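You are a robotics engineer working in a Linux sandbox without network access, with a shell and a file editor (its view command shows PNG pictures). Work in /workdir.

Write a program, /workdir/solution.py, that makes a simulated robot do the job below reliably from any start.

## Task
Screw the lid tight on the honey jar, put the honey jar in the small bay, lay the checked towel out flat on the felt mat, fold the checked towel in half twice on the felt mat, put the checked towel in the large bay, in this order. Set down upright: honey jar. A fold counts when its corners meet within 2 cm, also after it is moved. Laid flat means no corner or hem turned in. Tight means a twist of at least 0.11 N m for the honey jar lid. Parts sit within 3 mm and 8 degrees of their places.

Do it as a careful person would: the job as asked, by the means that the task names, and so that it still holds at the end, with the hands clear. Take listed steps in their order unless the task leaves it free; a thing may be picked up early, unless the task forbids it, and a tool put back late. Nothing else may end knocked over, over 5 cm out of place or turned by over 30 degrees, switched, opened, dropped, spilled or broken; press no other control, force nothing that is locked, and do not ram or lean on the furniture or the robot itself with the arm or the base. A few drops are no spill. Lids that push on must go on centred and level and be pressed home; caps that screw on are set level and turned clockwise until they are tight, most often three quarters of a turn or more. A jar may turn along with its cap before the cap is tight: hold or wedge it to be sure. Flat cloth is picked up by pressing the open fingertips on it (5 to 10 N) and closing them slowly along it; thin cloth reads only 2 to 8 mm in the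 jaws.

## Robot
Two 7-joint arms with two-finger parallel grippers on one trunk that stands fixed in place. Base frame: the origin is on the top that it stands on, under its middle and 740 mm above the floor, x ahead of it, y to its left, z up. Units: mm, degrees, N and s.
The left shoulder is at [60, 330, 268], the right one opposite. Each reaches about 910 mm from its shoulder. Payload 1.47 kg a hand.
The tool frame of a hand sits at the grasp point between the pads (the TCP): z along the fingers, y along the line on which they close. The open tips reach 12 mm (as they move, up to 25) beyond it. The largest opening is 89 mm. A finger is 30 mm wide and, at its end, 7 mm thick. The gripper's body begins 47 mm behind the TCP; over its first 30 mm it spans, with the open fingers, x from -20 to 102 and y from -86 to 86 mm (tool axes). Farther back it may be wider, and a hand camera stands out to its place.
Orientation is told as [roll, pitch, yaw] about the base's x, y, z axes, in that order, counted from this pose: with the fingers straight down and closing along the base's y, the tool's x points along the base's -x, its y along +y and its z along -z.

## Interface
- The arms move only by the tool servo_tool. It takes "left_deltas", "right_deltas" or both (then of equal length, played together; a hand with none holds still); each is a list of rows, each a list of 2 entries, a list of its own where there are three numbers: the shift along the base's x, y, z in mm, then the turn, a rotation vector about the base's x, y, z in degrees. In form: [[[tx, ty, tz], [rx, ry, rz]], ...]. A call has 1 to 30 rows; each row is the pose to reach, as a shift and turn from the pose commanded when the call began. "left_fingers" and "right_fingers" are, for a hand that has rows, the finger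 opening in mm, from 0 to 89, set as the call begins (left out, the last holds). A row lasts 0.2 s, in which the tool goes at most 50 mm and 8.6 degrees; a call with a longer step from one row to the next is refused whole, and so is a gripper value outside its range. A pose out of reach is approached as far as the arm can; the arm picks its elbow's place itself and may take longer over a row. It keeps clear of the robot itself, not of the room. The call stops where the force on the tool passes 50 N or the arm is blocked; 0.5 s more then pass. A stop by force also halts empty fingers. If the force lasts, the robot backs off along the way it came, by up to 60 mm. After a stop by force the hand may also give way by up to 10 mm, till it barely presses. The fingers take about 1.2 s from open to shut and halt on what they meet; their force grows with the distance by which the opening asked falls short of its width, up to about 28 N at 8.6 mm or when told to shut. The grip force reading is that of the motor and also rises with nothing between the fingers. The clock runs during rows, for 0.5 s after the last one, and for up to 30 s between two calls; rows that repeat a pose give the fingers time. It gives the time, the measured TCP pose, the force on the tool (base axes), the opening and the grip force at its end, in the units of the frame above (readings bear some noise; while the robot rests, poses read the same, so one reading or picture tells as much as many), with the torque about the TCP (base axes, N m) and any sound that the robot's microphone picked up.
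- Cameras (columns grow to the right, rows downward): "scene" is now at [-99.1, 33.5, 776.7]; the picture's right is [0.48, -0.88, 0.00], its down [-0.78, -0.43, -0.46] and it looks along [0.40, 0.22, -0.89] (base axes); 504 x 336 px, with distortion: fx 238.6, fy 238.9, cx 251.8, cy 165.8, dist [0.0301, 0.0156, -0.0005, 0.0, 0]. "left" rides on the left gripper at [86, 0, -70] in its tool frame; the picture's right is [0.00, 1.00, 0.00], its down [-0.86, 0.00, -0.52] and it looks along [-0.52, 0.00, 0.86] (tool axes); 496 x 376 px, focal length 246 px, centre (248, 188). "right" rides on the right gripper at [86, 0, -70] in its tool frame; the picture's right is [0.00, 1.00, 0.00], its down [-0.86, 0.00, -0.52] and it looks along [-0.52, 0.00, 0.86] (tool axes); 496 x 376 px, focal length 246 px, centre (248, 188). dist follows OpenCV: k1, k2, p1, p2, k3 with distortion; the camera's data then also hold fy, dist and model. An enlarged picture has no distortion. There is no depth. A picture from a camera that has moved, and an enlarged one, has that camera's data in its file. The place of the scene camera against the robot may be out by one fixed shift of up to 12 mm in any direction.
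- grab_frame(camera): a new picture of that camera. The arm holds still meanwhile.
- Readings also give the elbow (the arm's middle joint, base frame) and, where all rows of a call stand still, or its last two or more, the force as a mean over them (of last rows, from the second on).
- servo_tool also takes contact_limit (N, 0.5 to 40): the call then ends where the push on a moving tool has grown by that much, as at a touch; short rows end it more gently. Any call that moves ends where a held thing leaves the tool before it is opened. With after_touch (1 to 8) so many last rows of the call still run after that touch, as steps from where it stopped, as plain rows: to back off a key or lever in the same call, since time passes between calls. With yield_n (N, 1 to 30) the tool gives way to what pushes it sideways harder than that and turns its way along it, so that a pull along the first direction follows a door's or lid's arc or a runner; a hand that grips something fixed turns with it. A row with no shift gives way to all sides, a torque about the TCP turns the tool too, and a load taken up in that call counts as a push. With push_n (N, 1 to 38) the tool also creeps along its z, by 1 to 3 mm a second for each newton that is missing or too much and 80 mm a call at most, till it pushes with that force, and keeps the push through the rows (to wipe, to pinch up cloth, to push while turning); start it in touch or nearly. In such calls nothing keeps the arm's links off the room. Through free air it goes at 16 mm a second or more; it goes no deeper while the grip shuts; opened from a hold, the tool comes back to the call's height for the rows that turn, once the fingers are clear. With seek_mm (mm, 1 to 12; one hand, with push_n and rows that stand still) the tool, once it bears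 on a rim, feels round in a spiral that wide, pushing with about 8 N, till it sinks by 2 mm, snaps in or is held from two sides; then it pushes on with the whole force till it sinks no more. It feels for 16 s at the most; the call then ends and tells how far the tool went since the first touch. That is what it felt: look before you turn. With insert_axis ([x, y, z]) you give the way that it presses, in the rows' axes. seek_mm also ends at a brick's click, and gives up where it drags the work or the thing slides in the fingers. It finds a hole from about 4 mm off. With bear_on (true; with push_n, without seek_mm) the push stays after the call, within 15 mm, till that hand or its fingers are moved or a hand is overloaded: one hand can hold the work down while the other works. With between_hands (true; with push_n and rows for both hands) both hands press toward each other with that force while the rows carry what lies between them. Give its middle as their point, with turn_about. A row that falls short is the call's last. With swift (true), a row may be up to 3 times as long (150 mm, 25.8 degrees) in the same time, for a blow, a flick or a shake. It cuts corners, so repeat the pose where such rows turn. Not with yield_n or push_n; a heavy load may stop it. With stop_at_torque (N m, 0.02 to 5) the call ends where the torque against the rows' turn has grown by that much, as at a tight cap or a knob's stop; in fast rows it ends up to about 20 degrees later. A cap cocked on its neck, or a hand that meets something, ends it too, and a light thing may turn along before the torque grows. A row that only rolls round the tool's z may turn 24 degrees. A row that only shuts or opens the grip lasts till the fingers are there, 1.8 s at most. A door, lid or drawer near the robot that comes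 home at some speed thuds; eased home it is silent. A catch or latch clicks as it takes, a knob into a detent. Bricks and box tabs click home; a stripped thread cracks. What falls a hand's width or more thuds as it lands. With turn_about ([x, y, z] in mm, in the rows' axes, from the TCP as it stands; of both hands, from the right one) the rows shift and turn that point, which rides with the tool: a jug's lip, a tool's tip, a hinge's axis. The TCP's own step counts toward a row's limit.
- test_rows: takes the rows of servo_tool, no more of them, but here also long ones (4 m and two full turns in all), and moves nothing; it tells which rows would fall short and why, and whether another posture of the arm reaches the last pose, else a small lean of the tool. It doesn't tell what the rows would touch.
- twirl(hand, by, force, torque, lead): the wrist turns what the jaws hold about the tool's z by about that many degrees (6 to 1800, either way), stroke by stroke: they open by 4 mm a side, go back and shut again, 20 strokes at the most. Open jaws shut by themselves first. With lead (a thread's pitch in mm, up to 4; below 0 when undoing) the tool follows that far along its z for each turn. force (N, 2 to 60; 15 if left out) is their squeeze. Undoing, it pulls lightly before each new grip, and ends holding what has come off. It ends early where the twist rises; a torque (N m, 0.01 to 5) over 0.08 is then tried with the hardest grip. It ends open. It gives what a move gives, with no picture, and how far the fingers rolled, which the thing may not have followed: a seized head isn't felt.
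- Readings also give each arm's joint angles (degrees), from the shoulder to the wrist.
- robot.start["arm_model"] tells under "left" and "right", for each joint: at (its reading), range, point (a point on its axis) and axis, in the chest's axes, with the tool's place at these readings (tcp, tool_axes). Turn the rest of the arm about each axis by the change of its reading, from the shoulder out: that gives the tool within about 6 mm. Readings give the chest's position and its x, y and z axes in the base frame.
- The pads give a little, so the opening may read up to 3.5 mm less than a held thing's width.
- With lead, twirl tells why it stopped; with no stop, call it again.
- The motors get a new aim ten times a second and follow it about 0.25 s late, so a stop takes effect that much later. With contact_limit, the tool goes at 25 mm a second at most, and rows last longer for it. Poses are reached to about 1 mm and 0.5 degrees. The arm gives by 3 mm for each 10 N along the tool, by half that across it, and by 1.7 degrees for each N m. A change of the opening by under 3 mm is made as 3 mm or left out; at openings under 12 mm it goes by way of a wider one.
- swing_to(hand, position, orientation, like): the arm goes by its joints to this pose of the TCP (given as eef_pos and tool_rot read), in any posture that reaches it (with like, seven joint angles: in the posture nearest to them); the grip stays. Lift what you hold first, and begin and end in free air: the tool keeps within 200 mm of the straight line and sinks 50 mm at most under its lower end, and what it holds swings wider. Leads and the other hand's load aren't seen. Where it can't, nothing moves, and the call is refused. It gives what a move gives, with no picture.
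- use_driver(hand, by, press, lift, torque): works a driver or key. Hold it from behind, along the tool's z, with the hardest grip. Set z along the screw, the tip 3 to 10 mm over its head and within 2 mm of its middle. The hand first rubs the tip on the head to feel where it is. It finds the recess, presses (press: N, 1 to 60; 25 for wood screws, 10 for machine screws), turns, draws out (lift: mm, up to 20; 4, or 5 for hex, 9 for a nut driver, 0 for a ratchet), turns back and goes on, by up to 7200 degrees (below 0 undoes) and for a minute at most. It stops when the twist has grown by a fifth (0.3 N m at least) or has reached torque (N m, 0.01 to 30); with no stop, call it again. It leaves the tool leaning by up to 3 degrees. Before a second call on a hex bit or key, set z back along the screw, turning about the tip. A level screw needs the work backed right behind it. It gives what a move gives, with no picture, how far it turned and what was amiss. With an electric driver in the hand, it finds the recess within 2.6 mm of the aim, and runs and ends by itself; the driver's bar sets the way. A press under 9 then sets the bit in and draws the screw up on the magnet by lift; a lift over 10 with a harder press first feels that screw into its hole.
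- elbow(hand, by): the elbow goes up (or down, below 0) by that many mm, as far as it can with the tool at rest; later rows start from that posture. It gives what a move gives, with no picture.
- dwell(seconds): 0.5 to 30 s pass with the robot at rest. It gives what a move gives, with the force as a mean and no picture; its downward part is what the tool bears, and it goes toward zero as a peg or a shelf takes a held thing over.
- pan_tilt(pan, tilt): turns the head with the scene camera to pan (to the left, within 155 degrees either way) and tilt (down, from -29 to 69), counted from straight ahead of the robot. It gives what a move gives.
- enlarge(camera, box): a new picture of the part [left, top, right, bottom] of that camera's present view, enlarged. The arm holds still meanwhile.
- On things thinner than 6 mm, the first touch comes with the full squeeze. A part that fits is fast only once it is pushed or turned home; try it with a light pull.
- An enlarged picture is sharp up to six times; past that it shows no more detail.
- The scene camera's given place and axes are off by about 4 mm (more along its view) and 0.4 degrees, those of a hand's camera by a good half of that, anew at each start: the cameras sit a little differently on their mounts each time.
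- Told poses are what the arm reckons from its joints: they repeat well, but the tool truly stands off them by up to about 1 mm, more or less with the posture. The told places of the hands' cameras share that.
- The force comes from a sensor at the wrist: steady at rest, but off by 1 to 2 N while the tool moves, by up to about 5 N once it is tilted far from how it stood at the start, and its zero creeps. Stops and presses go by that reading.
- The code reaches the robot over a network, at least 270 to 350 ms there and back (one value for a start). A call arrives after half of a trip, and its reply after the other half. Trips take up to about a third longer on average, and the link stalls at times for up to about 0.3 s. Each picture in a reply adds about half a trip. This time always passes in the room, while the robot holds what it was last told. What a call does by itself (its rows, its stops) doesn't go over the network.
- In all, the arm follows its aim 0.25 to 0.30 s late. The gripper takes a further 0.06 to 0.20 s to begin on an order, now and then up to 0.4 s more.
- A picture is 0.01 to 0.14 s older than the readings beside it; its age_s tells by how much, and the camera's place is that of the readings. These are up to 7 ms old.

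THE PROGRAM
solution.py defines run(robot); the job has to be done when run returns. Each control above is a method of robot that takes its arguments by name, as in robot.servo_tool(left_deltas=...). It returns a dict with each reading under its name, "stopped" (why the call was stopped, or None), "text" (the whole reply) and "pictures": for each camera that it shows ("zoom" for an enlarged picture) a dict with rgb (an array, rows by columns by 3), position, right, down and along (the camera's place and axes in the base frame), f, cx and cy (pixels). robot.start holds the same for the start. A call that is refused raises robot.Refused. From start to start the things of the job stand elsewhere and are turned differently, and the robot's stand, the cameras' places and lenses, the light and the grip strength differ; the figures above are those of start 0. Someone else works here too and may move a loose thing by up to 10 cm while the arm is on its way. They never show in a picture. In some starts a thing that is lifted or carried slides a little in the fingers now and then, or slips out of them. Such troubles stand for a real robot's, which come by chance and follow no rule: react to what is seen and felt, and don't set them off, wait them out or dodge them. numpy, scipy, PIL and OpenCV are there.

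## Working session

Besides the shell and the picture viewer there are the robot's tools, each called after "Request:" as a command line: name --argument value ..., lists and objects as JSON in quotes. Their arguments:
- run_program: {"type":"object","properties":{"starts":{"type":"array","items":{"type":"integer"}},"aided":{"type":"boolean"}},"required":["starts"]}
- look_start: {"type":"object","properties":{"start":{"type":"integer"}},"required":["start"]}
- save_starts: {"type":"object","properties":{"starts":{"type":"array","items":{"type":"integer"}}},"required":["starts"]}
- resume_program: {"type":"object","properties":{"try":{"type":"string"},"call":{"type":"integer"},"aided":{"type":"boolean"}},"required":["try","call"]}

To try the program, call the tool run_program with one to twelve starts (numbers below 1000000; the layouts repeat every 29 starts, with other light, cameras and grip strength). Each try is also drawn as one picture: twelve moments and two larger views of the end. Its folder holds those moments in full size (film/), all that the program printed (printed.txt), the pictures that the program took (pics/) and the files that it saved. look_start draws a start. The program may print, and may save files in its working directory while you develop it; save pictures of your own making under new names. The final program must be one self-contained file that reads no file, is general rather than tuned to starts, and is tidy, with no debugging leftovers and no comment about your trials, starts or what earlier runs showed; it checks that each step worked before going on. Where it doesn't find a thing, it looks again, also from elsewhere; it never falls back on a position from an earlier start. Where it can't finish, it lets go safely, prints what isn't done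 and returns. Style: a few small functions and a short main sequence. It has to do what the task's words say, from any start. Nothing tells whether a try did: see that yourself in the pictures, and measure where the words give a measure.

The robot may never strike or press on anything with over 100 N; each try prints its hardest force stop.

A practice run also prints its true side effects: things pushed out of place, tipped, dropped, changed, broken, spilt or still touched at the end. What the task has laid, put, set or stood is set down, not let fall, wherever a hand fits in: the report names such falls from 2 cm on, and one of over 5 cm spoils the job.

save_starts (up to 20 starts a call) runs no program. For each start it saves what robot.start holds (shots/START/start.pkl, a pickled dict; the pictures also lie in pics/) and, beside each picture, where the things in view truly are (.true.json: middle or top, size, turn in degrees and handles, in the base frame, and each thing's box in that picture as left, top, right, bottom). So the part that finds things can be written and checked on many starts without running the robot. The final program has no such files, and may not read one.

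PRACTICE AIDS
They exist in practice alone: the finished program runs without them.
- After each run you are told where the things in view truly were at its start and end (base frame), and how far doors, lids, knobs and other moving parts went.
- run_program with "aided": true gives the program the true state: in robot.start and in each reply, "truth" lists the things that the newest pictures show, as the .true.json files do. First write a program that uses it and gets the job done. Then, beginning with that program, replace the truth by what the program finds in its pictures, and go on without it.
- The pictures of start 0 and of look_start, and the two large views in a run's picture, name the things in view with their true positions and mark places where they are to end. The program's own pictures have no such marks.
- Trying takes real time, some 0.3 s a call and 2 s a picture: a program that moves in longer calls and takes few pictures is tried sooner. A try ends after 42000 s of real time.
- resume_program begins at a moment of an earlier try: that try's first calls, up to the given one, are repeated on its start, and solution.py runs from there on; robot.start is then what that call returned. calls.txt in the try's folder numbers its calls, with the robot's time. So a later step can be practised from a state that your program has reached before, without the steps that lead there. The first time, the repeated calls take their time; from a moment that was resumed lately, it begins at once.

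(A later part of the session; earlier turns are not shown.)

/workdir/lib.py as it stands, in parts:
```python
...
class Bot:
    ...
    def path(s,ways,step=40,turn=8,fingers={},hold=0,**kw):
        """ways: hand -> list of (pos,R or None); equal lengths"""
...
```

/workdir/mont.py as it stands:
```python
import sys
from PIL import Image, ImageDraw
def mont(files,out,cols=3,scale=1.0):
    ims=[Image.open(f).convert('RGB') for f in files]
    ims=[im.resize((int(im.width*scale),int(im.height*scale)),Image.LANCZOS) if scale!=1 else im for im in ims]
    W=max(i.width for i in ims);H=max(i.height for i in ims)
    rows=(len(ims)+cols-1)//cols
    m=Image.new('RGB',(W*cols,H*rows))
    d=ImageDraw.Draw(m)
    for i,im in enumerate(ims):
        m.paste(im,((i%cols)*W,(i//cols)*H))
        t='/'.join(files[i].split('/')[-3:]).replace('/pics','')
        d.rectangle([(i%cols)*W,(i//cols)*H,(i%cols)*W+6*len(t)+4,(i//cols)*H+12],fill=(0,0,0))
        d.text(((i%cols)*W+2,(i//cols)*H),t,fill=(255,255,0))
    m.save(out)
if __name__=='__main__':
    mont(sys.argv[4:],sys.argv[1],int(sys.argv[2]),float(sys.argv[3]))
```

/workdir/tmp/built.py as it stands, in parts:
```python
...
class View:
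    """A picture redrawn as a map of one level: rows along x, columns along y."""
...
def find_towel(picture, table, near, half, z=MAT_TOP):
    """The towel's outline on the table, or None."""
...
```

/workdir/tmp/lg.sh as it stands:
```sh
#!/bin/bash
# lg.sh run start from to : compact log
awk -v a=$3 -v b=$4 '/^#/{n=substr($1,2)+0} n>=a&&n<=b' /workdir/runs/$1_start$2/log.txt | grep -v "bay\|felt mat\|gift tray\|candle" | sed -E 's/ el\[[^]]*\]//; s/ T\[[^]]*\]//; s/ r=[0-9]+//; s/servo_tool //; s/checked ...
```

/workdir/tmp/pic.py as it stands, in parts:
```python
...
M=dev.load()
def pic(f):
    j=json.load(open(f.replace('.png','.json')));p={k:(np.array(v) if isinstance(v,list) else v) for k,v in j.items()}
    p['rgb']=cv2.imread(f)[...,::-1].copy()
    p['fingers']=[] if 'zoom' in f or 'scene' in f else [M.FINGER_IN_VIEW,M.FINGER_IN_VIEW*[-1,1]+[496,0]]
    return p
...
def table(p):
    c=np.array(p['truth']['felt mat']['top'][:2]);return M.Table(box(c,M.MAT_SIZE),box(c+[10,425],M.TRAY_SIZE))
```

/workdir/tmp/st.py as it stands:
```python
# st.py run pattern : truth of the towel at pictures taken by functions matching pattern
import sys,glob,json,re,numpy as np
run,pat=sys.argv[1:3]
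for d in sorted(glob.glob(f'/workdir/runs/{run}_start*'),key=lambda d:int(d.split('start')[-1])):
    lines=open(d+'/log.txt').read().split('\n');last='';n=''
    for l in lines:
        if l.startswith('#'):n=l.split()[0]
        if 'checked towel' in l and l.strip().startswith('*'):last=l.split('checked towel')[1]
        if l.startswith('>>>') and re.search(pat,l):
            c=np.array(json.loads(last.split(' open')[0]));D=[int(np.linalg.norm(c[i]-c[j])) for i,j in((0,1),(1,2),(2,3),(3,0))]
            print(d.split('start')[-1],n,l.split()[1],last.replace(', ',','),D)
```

Request:
run_program --starts '[0,1,4,9,11,14,15,17,19,20,21,26]' --aided true

```text
start 0: the program ran to its end; ended at 860 s after 419 calls; force stops 1, the hardest at 50 N; side effects: none; picture: runs/058_start0/film.png
truly, at the start (base frame, mm): honey jar middle [308.0, -256.0, 31.0], turned 144.0 degrees; honey jar lid middle [220.0, -149.0, 6.0], turned -164.0 degrees; small bay top [427.0, 635.0, 6.0], turned 90.0 degrees; checked towel middle [311.0, 246.0, 26.0], its own corners [[180.0, 213.0, 10.0], [265.0, 282.0, 4.0], [422.0, 248.0, 7.0], [371.0, 202.0, 22.0]], 28% lying open; felt mat top [265.0, 210.0, 3.0], turned 90.0 degrees; gift tray middle [275.0, 635.0, 20.0], turned -90.0 degrees
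truly, at the end (base frame, mm): checked towel middle [348.0, 144.0, 4.0], its own corners [[136.0, -39.0, 5.0], [259.0, 394.0, 17.0], [559.0, 318.0, -15.0], [447.0, -109.0, 1.0]], 97% lying open; felt mat top [265.0, 210.0, 3.0], turned 90.0 degrees; large bay top [230.0, 635.0, 6.0], turned 90.0 degrees; gift tray middle [275.0, 635.0, 20.0], turned -90.0 degrees
TROUBLE late

start 1: the program ran to its end; ended at 769 s after 371 calls; force stops 0; side effects: none; picture: runs/058_start1/film.png
truly, at the start (base frame, mm): honey jar middle [455.0, -221.0, 31.0], turned 24.0 degrees; honey jar lid middle [311.0, -265.0, 6.0], turned -162.0 degrees; small bay top [427.0, 535.0, 6.0], turned 90.0 degrees; checked towel middle [233.0, 183.0, 25.0], its own corners [[122.0, 91.0, 6.0], [175.0, 202.0, 4.0], [320.0, 235.0, 4.0], [378.0, 124.0, 4.0]], 28% lying open; felt mat top [265.0, 110.0, 3.0], turned 90.0 degrees; gift tray middle [275.0, 535.0, 20.0], turned -90.0 degrees
truly, at the end (base frame, mm): honey jar middle [425.0, 536.0, 37.0], turned 51.0 degrees; honey jar lid middle [425.0, 536.0, 64.0], turned -34.0 degrees; small bay top [427.0, 535.0, 6.0], turned 90.0 degrees; checked towel middle [445.0, 81.0, -12.0], its own corners [[275.0, -128.0, 4.0], [326.0, 322.0, 11.0], [533.0, 285.0, -116.0], [531.0, -158.0, -66.0]], 75% lying open; felt mat top [265.0, 110.0, 3.0], turned 90.0 degrees; large bay top [230.0, 535.0, 6.0], turned 90.0 degrees; gift tray middle [275.0, 535.0, 20.0], turned -90.0 degrees
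TROUBLE late

start 4: the program ran to its end; ended at 753 s after 365 calls; force stops 0; side effects: gift towel is still touched; picture: runs/058_start4/film.png
truly, at the start (base frame, mm): honey jar middle [177.0, -198.0, 31.0], turned 28.0 degrees; honey jar lid middle [354.0, -243.0, 6.0], turned 29.0 degrees; small bay top [477.0, 585.0, 6.0], turned 90.0 degrees; checked towel middle [368.0, 128.0, 25.0], its own corners [[231.0, 103.0, 11.0], [325.0, 172.0, 4.0], [457.0, 140.0, 4.0], [394.0, 41.0, 4.0]], 25% lying open; felt mat top [315.0, 160.0, 3.0], turned 90.0 degrees; large bay top [280.0, 585.0, 6.0], turned 90.0 degrees; gift tray middle [325.0, 585.0, 20.0], turned -90.0 degrees
truly, at the end (base frame, mm): honey jar middle [477.0, 585.0, 37.0], turned 31.0 degrees; honey jar lid middle [477.0, 585.0, 64.0], turned 130.0 degrees; small bay top [477.0, 585.0, 6.0], turned 90.0 degrees; checked towel middle [383.0, 111.0, 6.0], its own corners [[512.0, -134.0, 3.0], [546.0, 319.0, 8.0], [274.0, 361.0, 4.0], [192.0, -88.0, 10.0]], 95% lying open; felt mat top [315.0, 160.0, 3.0], turned 90.0 degrees; gift tray middle [325.0, 585.0, 20.0], turned -90.0 degrees
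TROUBLE late

start 9: the program ran to its end; ended at 851 s after 381 calls; force stops 0; side effects: gift towel is still touched; picture: runs/058_start9/film.png
truly, at the start (base frame, mm): honey jar middle [185.0, -224.0, 31.0], turned 149.0 degrees; honey jar lid middle [430.0, -226.0, 6.0], turned -54.0 degrees; small bay top [477.0, 585.0, 6.0], turned 90.0 degrees; checked towel middle [293.0, 192.0, 25.0], its own corners [[167.0, 142.0, 12.0], [238.0, 237.0, 4.0], [385.0, 206.0, 4.0], [381.0, 105.0, 4.0]], 25% lying open; felt mat top [315.0, 160.0, 3.0], turned 90.0 degrees; large bay top [280.0, 585.0, 6.0], turned 90.0 degrees; gift tray middle [325.0, 585.0, 20.0], turned -90.0 degrees
truly, at the end (base frame, mm): honey jar middle [311.0, -157.0, 31.0], turned 150.0 degrees; honey jar lid middle [391.0, -278.0, 6.0], turned -97.0 degrees; small bay top [477.0, 585.0, 6.0], turned 90.0 degrees; checked towel middle [504.0, 134.0, -16.0], its own corners [[588.0, -98.0, -78.0], [588.0, 337.0, -129.0], [422.0, 370.0, 4.0], [337.0, -67.0, 14.0]], 68% lying open; felt mat top [315.0, 160.0, 3.0], turned 90.0 degrees; large bay top [280.0, 585.0, 6.0], turned 90.0 degrees; gift tray middle [325.0, 585.0, 20.0], turned -90.0 degrees
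TROUBLE the lid did not sink on the neck ['close_jar', 'put_lid_on']
TROUBLE late

start 11: the program ran to its end; ended at 706 s after 329 calls; force stops 0; side effects: none; picture: runs/058_start11/film.png
truly, at the start (base frame, mm): honey jar middle [330.0, -217.0, 31.0], turned -78.0 degrees; honey jar lid middle [196.0, -219.0, 6.0], turned -130.0 degrees; small bay top [477.0, 585.0, 6.0], turned 90.0 degrees; checked towel middle [283.0, 176.0, 27.0], its own corners [[164.0, 118.0, 7.0], [248.0, 214.0, 4.0], [392.0, 237.0, 4.0], [372.0, 94.0, 10.0]], 23% lying open; felt mat top [315.0, 160.0, 3.0], turned 90.0 degrees; large bay top [280.0, 585.0, 6.0], turned 90.0 degrees; gift tray middle [325.0, 585.0, 20.0], turned -90.0 degrees
truly, at the end (base frame, mm): checked towel middle [492.0, 158.0, -9.0], its own corners [[587.0, 368.0, -85.0], [574.0, -58.0, -78.0], [331.0, -63.0, 7.0], [380.0, 385.0, 4.0]], 71% lying open; felt mat top [315.0, 160.0, 3.0], turned 90.0 degrees; gift tray middle [325.0, 585.0, 20.0], turned -90.0 degrees
TROUBLE late

start 14: the program ran to its end; ended at 639 s after 301 calls; force stops 0; side effects: none; picture: runs/058_start14/film.png
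truly, at the start (base frame, mm): honey jar middle [337.0, -204.0, 31.0], turned 89.0 degrees; honey jar lid middle [251.0, -172.0, 6.0], turned 55.0 degrees; small bay top [477.0, 585.0, 6.0], turned 90.0 degrees; checked towel middle [309.0, 118.0, 26.0], its own corners [[208.0, 29.0, 9.0], [258.0, 147.0, 4.0], [418.0, 187.0, 4.0], [393.0, 60.0, 4.0]], 23% lying open; felt mat top [315.0, 160.0, 3.0], turned 90.0 degrees; large bay top [280.0, 585.0, 6.0], turned 90.0 degrees
truly, at the end (base frame, mm): honey jar middle [480.0, 583.0, 37.0], turned 103.0 degrees; small bay top [477.0, 585.0, 6.0], turned 90.0 degrees; checked towel middle [351.0, 66.0, 33.0], its own corners [[375.0, 72.0, 15.0], [411.0, 103.0, 12.0], [365.0, 88.0, 6.0], [388.0, 69.0, 18.0]], 14% lying open; felt mat top [315.0, 160.0, 3.0], turned 90.0 degrees; large bay top [280.0, 585.0, 6.0], turned 90.0 degrees
TROUBLE no corner of the towel was found ['fold_and_stow', 'spread', 'hold_diagonal', 'take_tail', 'pinch_tip', 'see_tip']
DONE

start 15: the program ran to its end; ended at 641 s after 306 calls; force stops 0; side effects: none; picture: runs/058_start15/film.png
truly, at the start (base frame, mm): honey jar middle [161.0, -212.0, 31.0], turned -149.0 degrees; honey jar lid middle [347.0, -220.0, 6.0], turned -170.0 degrees; small bay top [477.0, 585.0, 6.0], turned 90.0 degrees; checked towel middle [333.0, 252.0, 25.0], its own corners [[266.0, 152.0, 4.0], [282.0, 270.0, 4.0], [417.0, 322.0, 4.0], [446.0, 172.0, 4.0]], 27% lying open; felt mat top [315.0, 160.0, 3.0], turned 90.0 degrees; large bay top [280.0, 585.0, 6.0], turned 90.0 degrees; gift tray middle [325.0, 585.0, 20.0], turned -90.0 degrees
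truly, at the end (base frame, mm): honey jar middle [479.0, 586.0, 37.0], turned -124.0 degrees; small bay top [477.0, 585.0, 6.0], turned 90.0 degrees; checked towel middle [326.0, 45.0, 15.0], its own corners [[258.0, 218.0, 4.0], [291.0, -154.0, 1.0], [378.0, -132.0, 1.0], [346.0, 278.0, 4.0]], 29% lying open; felt mat top [315.0, 160.0, 3.0], turned 90.0 degrees; large bay top [280.0, 585.0, 6.0], turned 90.0 degrees; gift tray middle [325.0, 585.0, 20.0], turned -90.0 degrees
TROUBLE too little of the towel lies on the table to let it go ['fold_and_stow', 'spread', 'lay_outward']
DONE

start 17: the program ran to its end; ended at 759 s after 375 calls; force stops 0; side effects: gift towel is still touched; picture: runs/058_start17/film.png
truly, at the start (base frame, mm): honey jar middle [342.0, -207.0, 31.0], turned 160.0 degrees; honey jar lid middle [232.0, -289.0, 6.0], turned -128.0 degrees; small bay top [427.0, 535.0, 6.0], turned 90.0 degrees; checked towel middle [267.0, 148.0, 25.0], its own corners [[173.0, 54.0, 4.0], [217.0, 191.0, 4.0], [365.0, 214.0, 4.0], [302.0, 73.0, 32.0]], 22% lying open; felt mat top [265.0, 110.0, 3.0], turned 90.0 degrees; gift tray middle [275.0, 535.0, 20.0], turned -90.0 degrees
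truly, at the end (base frame, mm): honey jar middle [426.0, 533.0, 37.0], turned -180.0 degrees; honey jar lid middle [426.0, 533.0, 64.0], turned -6.0 degrees; small bay top [427.0, 535.0, 6.0], turned 90.0 degrees; checked towel middle [332.0, 77.0, 185.0], its own corners [[331.0, -147.0, 32.0], [373.0, 287.0, 42.0], [319.0, 269.0, 315.0], [319.0, -140.0, 292.0]], 17% lying open; felt mat top [265.0, 110.0, 3.0], turned 90.0 degrees; large bay top [230.0, 535.0, 6.0], turned 90.0 degrees; gift tray middle [275.0, 535.0, 20.0], turned -90.0 degrees
TROUBLE late

start 19: the program ran to its end; ended at 775 s after 379 calls; force stops 0; side effects: gift towel is still touched; picture: runs/058_start19/film.png
truly, at the start (base frame, mm): honey jar middle [324.0, -243.0, 31.0], turned 60.0 degrees; honey jar lid middle [142.0, -227.0, 6.0], turned 50.0 degrees; small bay top [477.0, 585.0, 6.0], turned 90.0 degrees; checked towel middle [305.0, 153.0, 26.0], its own corners [[180.0, 112.0, 5.0], [275.0, 180.0, 4.0], [417.0, 189.0, 4.0], [367.0, 44.0, 4.0]], 26% lying open; felt mat top [315.0, 160.0, 3.0], turned 90.0 degrees; large bay top [280.0, 585.0, 6.0], turned 90.0 degrees; gift tray middle [325.0, 585.0, 20.0], turned -90.0 degrees
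truly, at the end (base frame, mm): honey jar middle [477.0, 580.0, 37.0], turned 85.0 degrees; honey jar lid middle [477.0, 580.0, 64.0], turned 171.0 degrees; small bay top [477.0, 585.0, 6.0], turned 90.0 degrees; checked towel middle [417.0, 111.0, 7.0], its own corners [[515.0, -102.0, 4.0], [498.0, 336.0, 4.0], [497.0, 328.0, 4.0], [478.0, -118.0, 4.0]], 48% lying open; felt mat top [315.0, 160.0, 3.0], turned 90.0 degrees
TROUBLE late

start 20: the program ran to its end; ended at 787 s after 384 calls; force stops 0; side effects: gift towel is still touched; picture: runs/058_start20/film.png
truly, at the start (base frame, mm): honey jar middle [362.0, -256.0, 31.0], turned -84.0 degrees; honey jar lid middle [268.0, -283.0, 6.0], turned -29.0 degrees; small bay top [477.0, 535.0, 6.0], turned 90.0 degrees; checked towel middle [276.0, 119.0, 26.0], its own corners [[146.0, 82.0, 4.0], [232.0, 179.0, 4.0], [394.0, 146.0, 4.0], [351.0, 1.0, 4.0]], 27% lying open; felt mat top [315.0, 110.0, 3.0], turned 90.0 degrees; large bay top [280.0, 535.0, 6.0], turned 90.0 degrees; gift tray middle [325.0, 535.0, 20.0], turned -90.0 degrees
truly, at the end (base frame, mm): honey jar middle [479.0, 534.0, 37.0], turned -60.0 degrees; honey jar lid middle [479.0, 534.0, 64.0], turned 92.0 degrees; small bay top [477.0, 535.0, 6.0], turned 90.0 degrees; checked towel middle [589.0, 61.0, -24.0], its own corners [[575.0, -158.0, -110.0], [585.0, 292.0, -96.0], [576.0, 286.0, -99.0], [588.0, -170.0, -79.0]], 10% lying open; felt mat top [315.0, 110.0, 3.0], turned 90.0 degrees; gift tray middle [325.0, 535.0, 20.0], turned -90.0 degrees
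TROUBLE late

start 21: the program ran to its end; ended at 756 s after 381 calls; force stops 0; side effects: gift towel is still touched; picture: runs/058_start21/film.png
truly, at the start (base frame, mm): honey jar middle [207.0, -347.0, 31.0], turned 99.0 degrees; honey jar lid middle [275.0, -238.0, 6.0], turned 87.0 degrees; small bay top [377.0, 535.0, 6.0], turned 90.0 degrees; checked towel middle [206.0, 152.0, 23.0], its own corners [[110.0, 50.0, 4.0], [155.0, 179.0, 4.0], [289.0, 199.0, 4.0], [347.0, 95.0, 4.0]], 27% lying open; felt mat top [215.0, 110.0, 3.0], turned 90.0 degrees
truly, at the end (base frame, mm): honey jar middle [378.0, 530.0, 37.0], turned 127.0 degrees; honey jar lid middle [378.0, 530.0, 64.0], turned -144.0 degrees; small bay top [377.0, 535.0, 6.0], turned 90.0 degrees; checked towel middle [396.0, 78.0, 13.0], its own corners [[271.0, 313.0, 4.0], [234.0, -131.0, 17.0], [488.0, -161.0, 25.0], [470.0, 289.0, 16.0]], 77% lying open; felt mat top [215.0, 110.0, 3.0], turned 90.0 degrees; large bay top [180.0, 535.0, 6.0], turned 90.0 degrees; gift tray middle [225.0, 535.0, 20.0], turned -90.0 degrees
TROUBLE the jar was not found ['stow_jar', 'locate', 'search']
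TROUBLE late

start 26: the program ran to its end; ended at 862 s after 430 calls; force stops 2, the hardest at 69 N; side effects: gift lid on the floor; honey jar was let fall 4 cm into its place; picture: runs/058_start26/film.png
truly, at the start (base frame, mm): honey jar middle [386.0, -314.0, 31.0], turned 72.0 degrees; honey jar lid middle [141.0, -236.0, 6.0], turned 50.0 degrees; small bay top [427.0, 535.0, 6.0], turned 90.0 degrees; checked towel middle [227.0, 121.0, 25.0], its own corners [[112.0, 42.0, 4.0], [176.0, 149.0, 4.0], [328.0, 190.0, 4.0], [277.0, 121.0, 39.0]], 23% lying open; gift tray middle [275.0, 535.0, 20.0], turned -90.0 degrees
truly, at the end (base frame, mm): honey jar middle [175.0, 20.0, 34.0], turned 73.0 degrees; small bay top [427.0, 535.0, 6.0], turned 90.0 degrees; checked towel middle [311.0, 68.0, 12.0], its own corners [[330.0, 291.0, 7.0], [354.0, -136.0, 4.0], [323.0, -159.0, 4.0], [355.0, 262.0, 4.0]], 36% lying open; felt mat top [265.0, 110.0, 3.0], turned 90.0 degrees; large bay top [230.0, 535.0, 6.0], turned 90.0 degrees; gift tray middle [275.0, 535.0, 20.0], turned -90.0 degrees
TROUBLE the jar is not in the right hand ['close_jar', 'put_lid_on', 'make_room', 'grasp', 'check_holds']
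TROUBLE the towel does not lie flat ['fold_and_stow', 'spread']
DONE
```

```bash
cd /workdir; cat > tmp/sum.py <<'EOF'
# sum.py run [starts] : one line of events per start
import sys,glob,re,json,numpy as np
run=sys.argv[1];only=sys.argv[2:]
for d in sorted(glob.glob(f'/workdir/runs/{run}_start*'),key=lambda d:int(d.split('start')[-1])):
    s=d.split('start')[-1]
    if only and s not in only:continue
    out=[];n='';C=None
    for l in open(d+'/log.txt'):
        if l.startswith('#'):n=l.split()[0]
        if '* checked towel' in l:C=np.array(json.loads(l.split('checked towel')[1].split(' open')[0]))
        if not l.startswith('>>>'):continue
        l=re.sub(r'np\.float64\(([^)]*)\)',r'\1',l[4:].strip());w=l.split()[0];N=[float(x) for x in re.findall(r'-?\d+\.?\d*',l)]
        D=lambda i,j:int(np.linalg.norm(C[i]-C[j]))
        if w in('VARIANT','side'):continue
        if w=='span':out.append(f'sp{N[0]:.0f}')
        elif w=='flaps':out.append('fl')
        elif w=='trails':out.append('tr'+'/'.join(f'{x:.0f}' for x in N))
        elif w=='near':out.append(f'{n}near{np.hypot(N[0]-N[2],N[1]-N[3]):.0f}:{N[-2]:.0f},{N[-1]:.0f}')
        elif w=='flat':out.append(f'{n}flat{N[0]:.2f}:'+','.join(f'{x:.0f}' for x in N[1:5])+f':{max(N[5:]):.0f}')
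        elif w=='first':out.append(f'{n}FIRST{N[2]:.0f}x{N[3]:.0f}(true {D(1,2)},{D(0,3)})')
        elif w in('second','clamp','laid'):out.append(f'{n}{w.upper()}'+('%.0fx%.0f'%(N[2],N[3]) if w=='second' else ''.join(map(str,N[:1])))+f'(gap {max(D(i,j) for i in range(4) for j in range(4))})')
        elif w=='beneath':out.append(f'ben{N[0]:.2f}')
        else:out.append(f'{n}<{l.replace("fold_and_stow: ","")[:48]}>')
    print(f'== {s}:',' '.join(out))
EOF
python3 tmp/sum.py 058
```

```text
== 0: sp470 sp425 tr212/222/227 #128near465:3,3 #143flat0.96:-57,4,5,1:14 sp442 tr219/200/178 #198near462:15,5 sp436 tr225/226/225 #228near464:0,2 #243flat0.99:-60,9,6,10:7 sp442 tr221/209/197 #273near461:1,2 #288flat0.97:-78,13,7,14:10 #337<the towel does not lie flat> sp470 fl sp391 tr232/233/232 #409near466:8,2 #419<TROUBLE late>
== 1: sp469 fl sp408 tr211/202/52 #114<too little of the towel lies on the table to let> sp461 fl sp441 tr185/201/213 #177near456:5,2 #192flat1.04:16,15,11,1:7 sp436 #219FIRST201x487(true 25,79) #219<the first fold is not even> sp469 fl sp441 tr222/224/225 #276near462:1,1 #291flat0.99:-48,8,1,11:8 sp442 tr215/197/179 #332near460:1,5 #347flat0.99:-40,7,11,16:8 sp441 tr218/205/190 #371<TROUBLE late>
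== 4: sp470 sp431 tr215/221/226 #151near460:6,3 #166flat1.04:11,9,8,7:9 sp436 #193FIRST173x467(true 5,2) #219<the strip's hems could not be pinched> sp438 sp469 fl sp442 tr169/132/102 #281<too little of the towel lies on the table to let> sp470 fl sp439 tr228/229/228 #342near457:4,2 #357flat1.04:7,11,8,12:5 #365<TROUBLE late>
== 9: #61<close_jar: the lid on the jar was not found from> #105<close_jar: the lid did not sink on the neck> #144<close_jar: the lid did not sink on the neck> #151<TROUBLE the lid did not sink on the neck ['close> sp449 sp471 fl sp431 tr210/217/223 #221near459:1,2 #236flat1.03:9,15,4,5:5 sp435 #263FIRST172x467(true 8,3) #289<the strip's hems could not be pinched> sp442 sp470 fl sp429 tr209/199/177 #375near455:100,4 #381<TROUBLE late>
== 11: sp384 sp471 sp406 tr242/252/261 #143near458:2,4 #158flat1.04:5,8,8,7:4 sp444 #185FIRST175x468(true 4,2) #212<the strip's hems could not be pinched> sp449 sp471 fl sp420 tr33/115/69 #274<too little of the towel lies on the table to let> sp455 fl sp378 tr227/221/213 #329<TROUBLE late>
== 14: #19<close_jar: stopped in row 2 (right hand): the he> sp405 sp471 fl sp414 tr178/193/202 #155near457:1,6 #170flat1.03:4,12,4,4:9 sp432 #197FIRST175x468(true 23,6) ben0.22 #233<the strip's crease could not be pinched> #264<no corner of the towel was found> #294<no corner of the towel was found> #301<TROUBLE no corner of the towel was found ['fold_> #301<DONE>
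== 15: sp421 sp471 fl sp441 tr13/65/107 #137<too little of the towel lies on the table to let> sp469 fl sp418 tr225/230/229 #197near457:4,6 #212flat1.06:9,13,10,18:6 sp432 #239FIRST189x477(true 38,7) #239<the first fold is not even> sp428 sp469 fl sp442 tr129/171/207 #299<too little of the towel lies on the table to let> #306<TROUBLE too little of the towel lies on the tabl> #306<DONE>
== 17: sp470 fl sp386 tr236/236/104 #128near190:100,25 sp317 #146<the hands do not hold a long edge> sp469 fl sp376 tr104/151/70 #196<too little of the towel lies on the table to let> sp460 fl sp376 tr226/220/209 #259near470:11,2 sp441 tr231/231/231 #289near457:6,1 #304flat0.98:-59,12,9,11:6 sp441 tr221/199/173 #360near455:10,3 #375<TROUBLE late>
== 19: sp409 sp469 fl sp441 tr221/207/191 #147near510:63,5 sp430 tr226/228/230 #177near449:3,0 #192flat1.02:8,10,2,1:9 sp436 #219FIRST184x468(true 7,39) #244<the strip's hems could not be pinched> sp421 sp469 fl sp439 tr181/199/215 #316near448:3,1 #331flat1.02:4,11,1,-2:8 sp436 #358FIRST183x466(true 8,38) #379<TROUBLE late>
== 20: #28<close_jar: the lid is not in the right hand> sp469 fl sp436 tr226/226/228 #161near456:2,5 #176flat1.05:8,15,12,10:4 sp432 #203FIRST178x476(true 3,5) ben0.42 #232<the strip's hems could not be pinched> sp446 sp469 fl sp345 #290<the hands do not hold a long edge> sp470 fl sp441 tr203/209/221 #352near454:1,1 #367flat1.05:11,20,9,7:9 sp432 #384<TROUBLE late>
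== 21: #83<stow_jar: the jar is not seen standing in the sm> #98<stow_jar: the jar was not found> #100<TROUBLE the jar was not found ['stow_jar', 'loca> sp471 fl sp438 tr217/226/228 #153near438:19,1 sp433 tr217/225/227 #183near459:5,2 #198flat1.00:-15,15,4,13:6 sp440 tr167/185/196 #251<too little of the towel lies on the table to let> sp470 sp411 tr188/176/165 #302<too little of the towel lies on the table to let> sp470 fl sp414 tr217/226/227 #363near454:26,15 sp434 #381<TROUBLE late>
== 26: #55<close_jar: the lid on the jar was not found from> #92<close_jar: the lid is not in the right hand> #111<close_jar: the jar is not in the right hand> #114<TROUBLE the jar is not in the right hand ['close> #123<stopped in row 3 (left hand): the force on the t> #165<stopped in row 3 (right hand): the force on the > sp470 sp434 tr214/212/212 #248near456:3,3 #263flat1.01:-30,2,6,9:6 sp440 tr222/218/215 #293near461:4,2 #308flat1.01:-31,6,10,12:10 sp442 tr221/213/205 #349near461:5,3 #364flat1.01:-40,4,4,12:7 sp440 tr220/211/204 #394near460:5,4 #409flat1.00:-42,4,2,9:6 #423<the towel does not lie flat> #430<TROUBLE the towel does not lie flat ['fold_and_s> #430<DONE>
```

```bash
cd /workdir; f(){ tmp/lg.sh 058 $1 $2 $3 | sed -E 's/t=[0-9.]+ //; s/j7=[-0-9]+//g; s/open=[0-9.]+ //' | grep "draw_in" | grep -v "travel\|withdraw" | cut -c1-300; echo; }; f 0 129 138; f 26 249 258; f 1 178 187; f 15 198 207; python3 tmp/st.py 058 '>>> flat' | cut -c1-140
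```

```text
#129 press<draw_in left=30  l [303.1 237.4 107.8] [ 0 -28 180] F[1.6 0.1 0.5] w=30.4/0.1  
#130 press<draw_in   l [301.8 235.3 33.7] [ 0 -28 180] F[ 1.6 -0.5 0.7] w=30.4/0.2  
#131 press<draw_in push_n=6 left=30  l [302.1 235.2 32.8] [ 0 -28 -180] F[ 1.1 -0.4 6.8] w=30.4/0.0  
#132 press<draw_in right=30  r [348.9 -38.8 103.4] [ 0 0 180] F[-0.4 0.1 -0.4] w=30.4/0.1  
#133 press<draw_in   r [349.4 -38.9 29.8] [ 0 0 180] F[-0.2 -0.4 -0.1] w=30.4/0.1   * [[537,391,-78],[537,-25,-108],[327,-70,4],[279,383,4]] top=20 
#134 press<draw_in push_n=6 right=30  r [349.5 -38.2 29.4] [ 0 0 180] F[-3.1 -3.4 9.3] w=30.4/1.2  
#135 draw_in<spread push_n=7  l [170.1 256.5 39.7] [ 0 -28 180] F[ 1.7 -0.1 0.4] w=30.4/0.1   r [165.7 -13. 29.4] [ 0 0 180] F[ 4.6 -1.4 9.4] w=30.4/0.8   * [[549,297,-47],[431,-130,3],[143,-42,4],[274,391,4]] top=19 
#136 rise<draw_in   l [169.4 256.8 85. ] [ 0 -28 180] F[ 1. -0.1 0.5] w=30.4/0.0   r [161.6 -16. 70.4] [ 0 0 -180] F[-0.3 0. -0.6] w=30.4/0.0   * [[551,295,-45],[430,-130,3],[130,-33,4],[274,391,4]] top=18 

#249 press<draw_in left=30  l [317.4 256.1 107.8] [ 0 -28 -180] F[ 0.2 1.5 -0.2] w=29.6/0.0  
#250 press<draw_in   l [317.6 256.1 33.4] [ 0 -28 -180] F[0. 1.5 0.5] w=29.6/0.0  
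#251 press<draw_in push_n=6 left=30  l [317.3 256. 33.1] [ 0 -28 -180] F[0.5 1.9 7.8] w=30.0/0.6  
#252 press<draw_in right=30  r [ 312.3 -113.3 105.4] [ 0 -5 -180] F[-0.6 -0.1 0.1] w=30.0/0.0  
#253 press<draw_in   r [ 312.4 -113.6 30.7] [ 0 -5 -180] F[-0.7 0.4 2.3] w=30.0/0.1  
#254 press<draw_in push_n=6 right=30  r [ 312.2 -113.3 30.5] [ 0 -5 -180] F[-0.3 -0.5 4.8] w=30.0/0.3  
#255 draw_in<spread push_n=7  l [161.1 249.6 33.2] [ 0 -28 180] F[0.1 1.1 0.1] w=29.6/0.0   r [ 158.4 -119.7 30.6] [ 0 -5 180] F[2.7 0.2 5. ] w=30.0/0.7  
#256 rise<draw_in   l [161.2 250.7 78.6] [ 0 -28 180] F[0.5 1.1 0. ] w=29.6/0.1   r [ 156.8 -121.4 73.9] [ 0 -5 180] F[ 0.3 -0.2 0. ] w=30.0/0.0  

#178 press<draw_in left=30  l [298.1 225.9 108.2] [ 0 -28 -180] F[-0.4 -0.2 0.1] w=29.7/0.0  
#179 press<draw_in   l [298.9 225.4 33.7] [ 0 -28 180] F[-0.4 -0.3 0. ] w=29.7/0.1   * [[523,294,-72],[534,-136,-123],[332,-174,4],[278,274,6]] top=9 
#180 press<draw_in push_n=6 left=30  l [298.5 225.6 33. ] [ 0 -28 -180] F[-0.5 0.5 8.1] w=30.1/0.2   * [[523,294,-72],[535,-136,-123],[332,-174,4],[278,274,6]] top=9 
#181 press<draw_in right=30  r [ 353.4 -139. 105.7] [ 0 -5 180] F[-0.3 0. -0.2] w=30.4/0.0  
#182 press<draw_in   r [ 353.3 -139.4 30.5] [ 0 -5 180] F[ 1.9 -0.1 5.2] w=30.4/0.1   * [[523,294,-72],[535,-136,-123],[332,-174,4],[278,274,6]] top=8 
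#183 press<draw_in push_n=6 right=30  r [ 353.3 -139. 30.4] [ 0 -5 180] F[-0.7 -1.1 7.3] w=30.4/0.7  
#184 draw_in<spread push_n=7  l [163.5 249.5 33.5] [ 0 -28 180] F[2.5 0.1 5.3] w=30.1/0.3   r [ 159.7 -120.4 30.5] [ 0 -4 -180] F[ 2.5 -0.5 5. ] w=30.4/0.5   * [[478,290,4],[458,-165,12],[138,-152,4],[150,299,7]] top=12 
#185 rise<draw_in   l [160.8 250.7 77. ] [ 0 -28 180] F[-0.5 0. -0.3] w=29.7/0.0   r [ 157.4 -121.9 73.4] [ 0 -5 -180] F[-0.5 0. -0.1] w=30.4/0.0   * [[477,290,4],[458,-165,12],[136,-150,4],[150,299,6]] top=12 

#198 press<draw_in left=30  l [341.2 316.1 108.6] [ 0 -21 -180] F[-0.6 0.5 0.7] w=30.1/0.0  
#199 press<draw_in   l [341.3 314.9 33.2] [ 0 -21 180] F[-0.9 0.8 1.3] w=30.1/0.7   * [[324,348,4],[336,-104,4],[599,-98,-68],[585,330,-68]] top=11 
#200 press<draw_in push_n=6 left=30  l [341.4 315.3 32.8] [ 0 -21 -180] F[-1. 0.4 6.8] w=30.4/0.5  
#201 press<draw_in right=30  r [350.9 -69.6 103.8] [ 0 0 180] F[-0.2 -0.3 0.4] w=29.6/0.1  
#202 press<draw_in   r [350.8 -70. 30. ] [ 0 0 180] F[ 0.3 -0.3 2.1] w=29.6/0.0   * [[324,348,4],[334,-106,4],[599,-98,-68],[585,330,-68]] top=11 
#203 press<draw_in push_n=6 right=30  r [350.7 -70.1 29.8] [ 0 0 180] F[0.5 0.3 5.2] w=29.6/0.1  
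#204 draw_in<spread push_n=7  l [208.9 313.6 33.4] [ 0 -21 180] F[-0.8 0.4 0.6] w=30.1/0.1   r [210.7 -71.1 29.7] [ 0 0 -180] F[ 3.7 -0.2 6.3] w=30.1/0.5   * [[242,347,4],[194,-106,4],[513,-142,4],[565,309,3]] top=10 
#205 rise<draw_in   l [210. 313.1 78.5] [ 0 -21 180] F[-0.5 0.2 0.5] w=30.1/0.0   r [207.5 -72.8 71.3] [ 0 0 -180] F[-0.1 -0.6 0.2] w=29.6/0.0   * [[242,347,4],[193,-103,4],[512,-142,4],[565,309,3]] top=10 

0 #143 flat  [[551,295,-45],[430,-130,3],[130,-33,4],[274,391,4]] open=0.96 top=18 [444, 315, 447, 297]
0 #243 flat  [[268,396,7],[137,-40,4],[444,-131,1],[558,297,-34]] open=1.0 top=13 [455, 320, 444, 309]
0 #288 flat  [[289,389,5],[139,-42,4],[443,-145,1],[550,280,-55]] open=0.97 top=12 [456, 320, 441, 289]
1 #192 flat  [[477,290,4],[458,-165,12],[136,-150,4],[150,299,6]] open=1.0 top=12 [455, 322, 449, 327]
1 #291 flat  [[135,-139,4],[261,296,10],[551,209,-35],[440,-222,3]] open=0.98 top=15 [452, 306, 446, 316]
1 #347 flat  [[139,-147,4],[254,294,10],[492,227,1],[457,-214,3]] open=0.96 top=22 [455, 247, 442, 324]
4 #166 flat  [[503,-146,1],[579,299,1],[259,350,4],[187,-94,11]] open=1.0 top=11 [451, 324, 449, 320]
4 #357 flat  [[509,-144,1],[576,303,8],[256,354,4],[191,-96,10]] open=1.0 top=10 [452, 324, 454, 321]
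9 #236 flat  [[512,-114,4],[525,340,12],[201,352,4],[189,-98,8]] open=1.0 top=12 [454, 324, 450, 323]
11 #158 flat  [[195,349,4],[190,-105,4],[513,-105,4],[522,347,6]] open=1.0 top=9 [454, 323, 452, 327]
14 #170 flat  [[502,-118,7],[512,329,16],[196,350,9],[185,-99,4]] open=0.99 top=16 [447, 316, 449, 317]
15 #212 flat  [[242,347,4],[193,-103,4],[512,-142,4],[565,309,3]] open=1.0 top=10 [452, 321, 454, 325]
17 #304 flat  [[446,-238,1],[544,195,-51],[274,293,5],[136,-139,4]] open=0.99 top=10 [446, 292, 453, 325]
19 #192 flat  [[515,-126,4],[535,324,1],[215,345,8],[187,-110,4]] open=1.0 top=10 [450, 320, 455, 328]
19 #331 flat  [[505,-124,3],[525,328,4],[200,345,10],[181,-110,4]] open=1.0 top=10 [452, 325, 455, 324]
20 #176 flat  [[195,293,4],[189,-155,12],[511,-168,4],[523,284,4]] open=1.0 top=12 [448, 322, 452, 328]
20 #367 flat  [[503,-178,1],[537,272,8],[212,297,10],[180,-154,4]] open=1.0 top=10 [451, 325, 452, 323]
21 #198 flat  [[169,292,4],[152,-158,9],[478,-170,1],[490,281,-7]] open=1.0 top=9 [450, 326, 451, 321]
26 #263 flat  [[112,42,4],[176,149,4],[328,190,4],[277,121,39]] open=0.23 top=76 [124, 157, 92, 186]
26 #308 flat  [[112,42,4],[176,149,4],[328,190,4],[277,121,39]] open=0.23 top=76 [124, 157, 92, 186]
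26 #364 flat  [[112,42,4],[176,149,4],[328,190,4],[277,121,39]] open=0.23 top=76 [124, 157, 92, 186]
26 #409 flat  [[112,42,4],[176,149,4],[328,190,4],[277,121,39]] open=0.23 top=76 [124, 157, 92, 186]
```

```bash
cd /workdir; f(){ tmp/lg.sh 058 $1 $2 $3 | sed -E 's/t=[0-9.]+ //; s/j7=[-0-9]+//g; s/open=[0-9.]+ //; s/F\[[^]]*\]//g; s/array//g' | grep -v "travel\|withdraw\|press<" | cut -c1-280; echo; }; f 1 193 219; f 19 193 219; f 19 332 358 | tail -7; F=$(for p in 1:219 19:219 19:358 15:239 14:197 4:193; do printf "runs/058_start%s/my/%03d_left.png " ${p%:*} ${p#*:}; done); python3 mont.py tmp/m.png 3 1 $F
```

```text
#194 grab_frame look<see_side camera=left >>> side [([ 96.1,301.7]),([478.1,291.4])] 
#198 nip<pinch push_n=7 left=0  l [287.2 284. 31.1] [ 0 8 -91]  w=2.8/9.6   * [[462,297,4],[459,-160,12],[134,-145,4],[177,309,6]] top=18 
#199 rise<nip   l [287.3 283.4 43.7] [ 0 8 -91]  w=2.8/9.1   * [[462,297,4],[459,-160,12],[134,-145,4],[178,309,6]] top=30 
#201 grab_frame look<see_side camera=right >>> side [([ 463.5,-161.5]),([ 132.2,-145.2])] 
#205 nip<pinch push_n=7 right=0  r [ 299. -144.7 29.3] [ 0 0 87]  w=3.1/3.1   * [[465,294,4],[441,-163,12],[154,-149,4],[178,307,6]] top=31 
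#206 rise<nip   r [ 297.2 -146.1 40.2] [ 0 0 87]  w=3.1/3.2   * [[465,293,4],[441,-163,12],[153,-149,4],[178,307,6]] top=31 
#207 carry<carry_edge   l [297.6 280.3 203.9] [-14 2 -93]  w=2.8/10.0   r [ 292.5 -140. 205.1] [ 0 0 86]  w=3.1/2.8   * [[329,282,4],[295,-167,38],[286,-146,33],[291,296,71]] top=195 
#208 hang_between<fold_lengthwise contact_limit=2.5  l [297.8 290. 204. ] [-14 2 -93]  w=2.8/9.7   r [ 293.2 -148.9 205.1] [ 0 0 86]  w=3.1/2.5   * [[328,281,4],[295,-169,36],[289,-144,34],[294,299,68]] top=195 >>> span 435.92784449827064 
#209 carry<carry_edge   l [545. 289.5 73.9] [ 0 0 -93]  w=2.8/10.2   r [ 544.1 -149.2 73.9] [ 0 0 86]  w=3.1/2.8   * [[571,283,-131],[555,-170,-95],[552,-145,-97],[559,295,-61]] top=64 
#210 carry<carry_edge   l [300.3 288.2 32.7] [ 0 0 -93]  w=2.8/9.9   r [ 299.7 -147.8 32.9] [ 0 0 86]  w=3.1/2.8   * [[481,286,4],[444,-170,11],[445,-146,4],[405,310,4]] top=24 
#211 release<fold_lengthwise left=30 right=30  l [300.4 288.3 32.6] [ 0 0 -93]  w=29.7/0.1   r [ 299.7 -148.1 32.6] [ 0 0 86]  w=30.1/0.1   * [[481,286,4],[444,-170,11],[445,-146,4],[405,310,4]] top=20 
#212 rise<release   l [299.7 288.8 78.2] [ 0 0 -93]  w=29.7/0.0   r [ 299.9 -147.1 78.3] [ 0 0 86]  w=30.1/0.0  
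#219 grab_frame look<search camera=left >>> first [380.1 71.2] [201.2 487.4] 0.8758131758924581 >>> fold_and_stow: the first fold is not even 


#194 grab_frame look<see_side camera=left >>> side [([217.6,338.8]),([536.6,319.8])] 
#198 nip<pinch push_n=7 left=0  l [377.1 320.6 29.5] [ 0 0 -94]  w=2.7/10.4   * [[515,-125,4],[519,330,4],[236,348,9],[186,-106,4]] top=20 
#199 rise<nip   l [376. 320.7 40.5] [ 0 0 -94]  w=2.7/9.5   * [[515,-124,4],[519,330,4],[236,349,8],[186,-106,4]] top=31 
#201 grab_frame look<see_side camera=right >>> side [([ 519.2,-129.2]),([ 145.4,-102.6])] 
#205 nip<pinch push_n=7 right=0  r [ 334.4 -104. 29.3] [ 0 0 86]  w=2.7/12.6   * [[496,-127,3],[519,328,4],[234,347,8],[206,-109,4]] top=31 
#206 rise<nip   r [ 332.8 -106.1 39.9] [ 0 0 86]  w=2.7/12.5   * [[495,-127,4],[519,326,4],[234,347,8],[204,-109,4]] top=31 
#207 carry<carry_edge   l [355.1 315.8 204.8] [ -2 0 -88]  w=2.7/9.6   r [ 354.8 -101.1 204.7] [ 0 0 92]  w=2.7/12.7   * [[353,-111,15],[345,338,42],[341,331,36],[342,-122,52]] top=195 
#208 hang_between<fold_lengthwise contact_limit=2.5  l [355.3 325.7 204.1] [ -2 0 -88]  w=2.7/9.6   r [ 354.9 -110.7 204.3] [ 0 0 92]  w=2.7/12.5   * [[357,-110,15],[344,337,39],[344,332,35],[343,-123,49]] top=195 >>> span 436.3622868670108 
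#209 carry<carry_edge   l [594.2 324. 74.6] [ 0 0 -88]  w=2.7/9.2   r [ 594.3 -109.8 73.8] [ 0 0 92]  w=2.7/12.5   * [[612,-111,-115],[597,338,-91],[594,332,-95],[598,-123,-81]] top=65 
#210 carry<carry_edge   l [348.3 324. 32.9] [ 0 0 -88]  w=2.7/9.7   r [ 348.8 -108.5 33.3] [ 0 0 92]  w=2.7/12.2   * [[513,-111,4],[492,340,4],[493,333,4],[476,-124,4]] top=24 
#211 release<fold_lengthwise left=30 right=30  l [348.8 324. 32.8] [ 0 0 -88]  w=29.7/0.1   r [ 349. -109.7 33.3] [ 0 0 92]  w=29.7/0.1   * [[513,-111,4],[492,340,4],[494,333,4],[476,-124,4]] top=20 
#212 rise<release   l [349. 324. 78.1] [ 0 0 -88]  w=29.7/0.1   r [ 348.5 -109.2 79.1] [ 0 0 92]  w=29.7/0.1  
#219 grab_frame look<search camera=left >>> first [417.3 106.4] [184.5 468. ] 0.916614550760892 

#347 hang_between<fold_lengthwise contact_limit=2.5  l [343.8 325.9 204.2] [ -5 0 -87]  w=2.7/6.1   r [ 341.4 -110.1 204.8] [ 0 0 92]  w=2.7/3.4   * [[339,-109,15],[332,341,35],[332,334,34],[334,-119,49]] top=195 >>> span 436.0642939277506 
#348 carry<carry_edge   l [594. 325.3 74.8] [ 0 0 -87]  w=2.7/5.9   r [ 593.6 -108.5 75.1] [ 0 0 92]  w=2.7/4.1   * [[608,-110,-114],[592,341,-95],[590,334,-96],[594,-119,-80]] top=65 
#349 carry<carry_edge   l [349.3 325.1 32.6] [ 0 0 -87]  w=2.7/7.2   r [ 349.1 -108.1 31.7] [ 0 0 92]  w=2.7/4.1   * [[513,-111,4],[496,343,4],[495,335,4],[476,-122,4]] top=23 
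#350 release<fold_lengthwise left=30 right=30  l [349.4 325.1 32.6] [ 0 0 -87]  w=30.0/0.0   r [ 349.1 -108.1 31.7] [ 0 0 92]  w=30.0/0.1   * [[512,-111,4],[496,343,4],[495,335,4],[476,-122,4]] top=20 
#351 rise<release   l [349.2 325.4 77.6] [ 0 0 -87]  w=30.0/0.0   r [ 348.9 -108.2 77. ] [ 0 0 92]  w=30.0/0.1   * [[513,-111,4],[496,343,4],[495,335,4],[476,-122,4]] top=20 
#358 grab_frame look<search camera=left >>> first [418.1 107.1] [183. 466.5] 0.9245031890780664 
```

View /workdir/tmp/m.png

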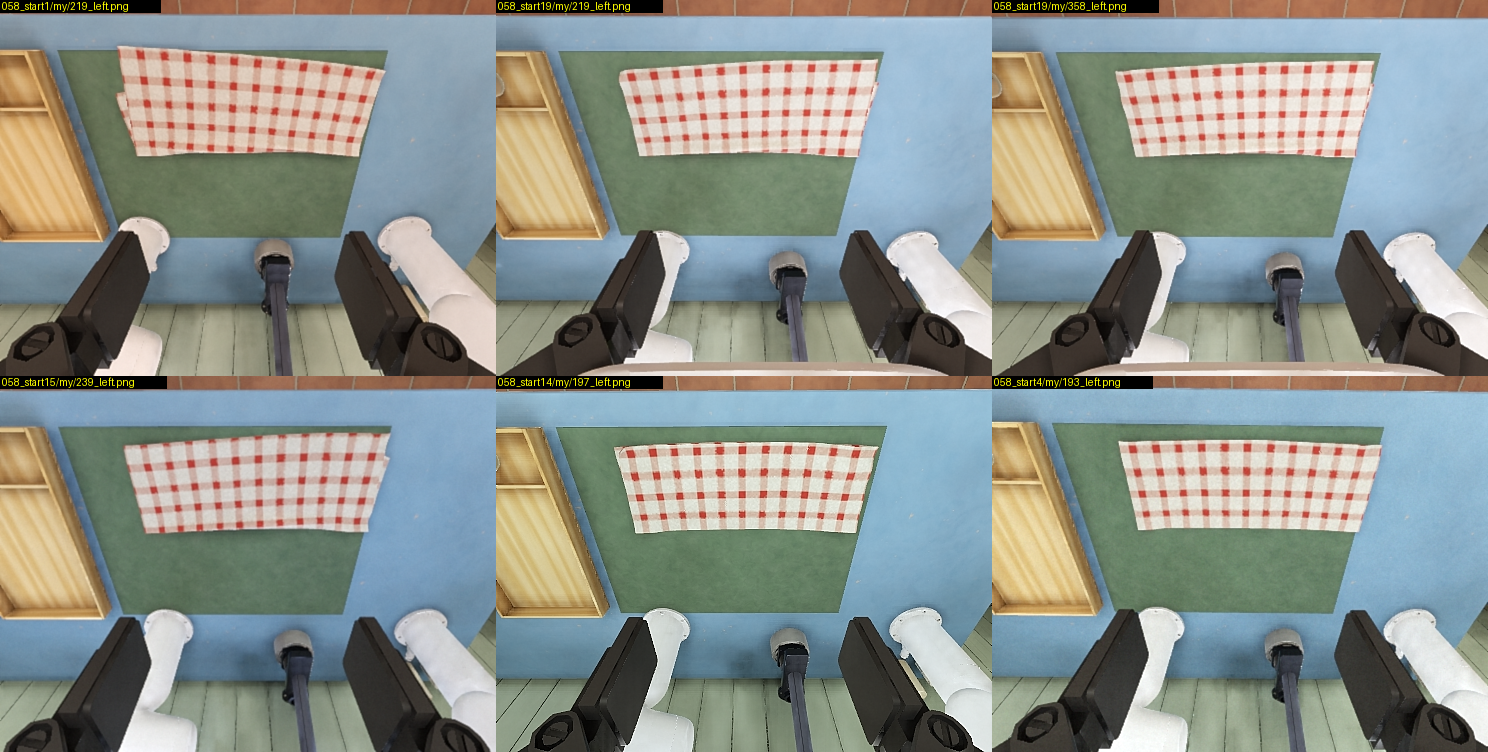

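```bash
cd /workdir; cat tmp/pic.py; sed -n '/def see_side/,/^def /p;/def fold_lengthwise/,/^def /p' tmp/src_019/g_fold.py | head -60
```

```text
import json,cv2,numpy as np,sys
sys.path.insert(0,'/workdir')
import dev
M=dev.load()
def pic(f):
    j=json.load(open(f.replace('.png','.json')));p={k:(np.array(v) if isinstance(v,list) else v) for k,v in j.items()}
    p['rgb']=cv2.imread(f)[...,::-1].copy()
    p['fingers']=[] if 'zoom' in f or 'scene' in f else [M.FINGER_IN_VIEW,M.FINGER_IN_VIEW*[-1,1]+[496,0]]
    return p
def box(c,size):return M.Box([np.array(c[:2])+np.array(size)/2*[a,b] for a in(1,-1) for b in(1,-1)])
def table(p):
    c=np.array(p['truth']['felt mat']['top'][:2]);return M.Table(box(c,M.MAT_SIZE),box(c+[10,425],M.TRAY_SIZE))sed: can't read tmp/src_019/g_fold.py: No such file or directory
```

```bash
cd /workdir; ls tmp/src_019; grep -h -A16 "def see_side\|def fold_lengthwise" tmp/src_019/*.py | head -50; cat > tmp/v1.py <<'EOF'
import sys;sys.path.insert(0,'/workdir/tmp')
from pic import *
ims=[]
for f in sys.argv[1:]:
    p=pic(f);T=table(p);c=p['position'][:2]
    o=M.find_towel(p,T,c,260);v=M.View(p,c,260,3,1.5)
    im=np.uint8(v.rgb*(0.4+0.6*v.seen[...,None]))[...,::-1].copy()
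    if o is not None:
        for q in o:cv2.circle(im,tuple(((q-v.origin)/v.step).astype(int)[::-1].tolist()),0,(0,255,255))
    for q in p['truth']['checked towel']['own_corners']:cv2.circle(im,tuple(((q[:2]-v.origin)/v.step).astype(int)[::-1].tolist()),4,(255,0,0))
    ims.append(np.hstack([cv2.resize(p['rgb'][...,::-1],(456,346)),im[::-1,::-1]]))
while len(ims)%2:ims.append(ims[0]*0)
cv2.imwrite('/workdir/tmp/m.png',np.vstack([np.hstack(ims[i:i+2]) for i in range(0,len(ims),2)]))
EOF
python3 tmp/v1.py runs/058_start1/my/194_left.png runs/058_start19/my/201_right.png runs/058_start19/my/194_left.png runs/058_start15/my/221_right.png
```

```text
a_motion.py
b_vision.py
c_moves.py
d_jar.py
e_cloth.py
f_towel.py
g_main.py
def fold_lengthwise(rig, mat, tray, corners):
    """Lift the towel by the middles of its short sides, so that the halves hang together, and lay it down again."""
    for hand in HANDS:
        outward, yaw = SIDE[hand] * LEFTWARD, 180 + 90 * SIDE[hand]
        middle = (corners[1, SIDE[hand]] + corners[-1, SIDE[hand]]) / 2
        middle, along, _ = side_middle(rig, hand, tray, middle, outward, 160, yaw)
        spot = middle - PAD_INSET * outward + VARIANT.get("stagger", 0) / 2 * AHEAD
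        if not pinch(rig, hand, pinching(hand, spot, along, yaw)):
            raise Trouble("the towel's side could not be pinched")
    x, y, _ = (tips(rig, "left") + tips(rig, "right")) / 2
    span = hang_between(rig, [x, y, 180], span_of(rig) + 8) - 3
    edge = table_edge(mat)
    carry_edge(rig, [[edge + 45, y, 180], [edge + 45, y, 50]], span)
    carry_edge(rig, [[edge - 120, y, 30], [edge - 185, y, MAT_TOP + 5]], span, step=25)
    release(rig, HANDS, 30)
    return check_size(rig, mat, tray, (TOWEL_SIZE[0] / 2, TOWEL_SIZE[1]), "first")
```

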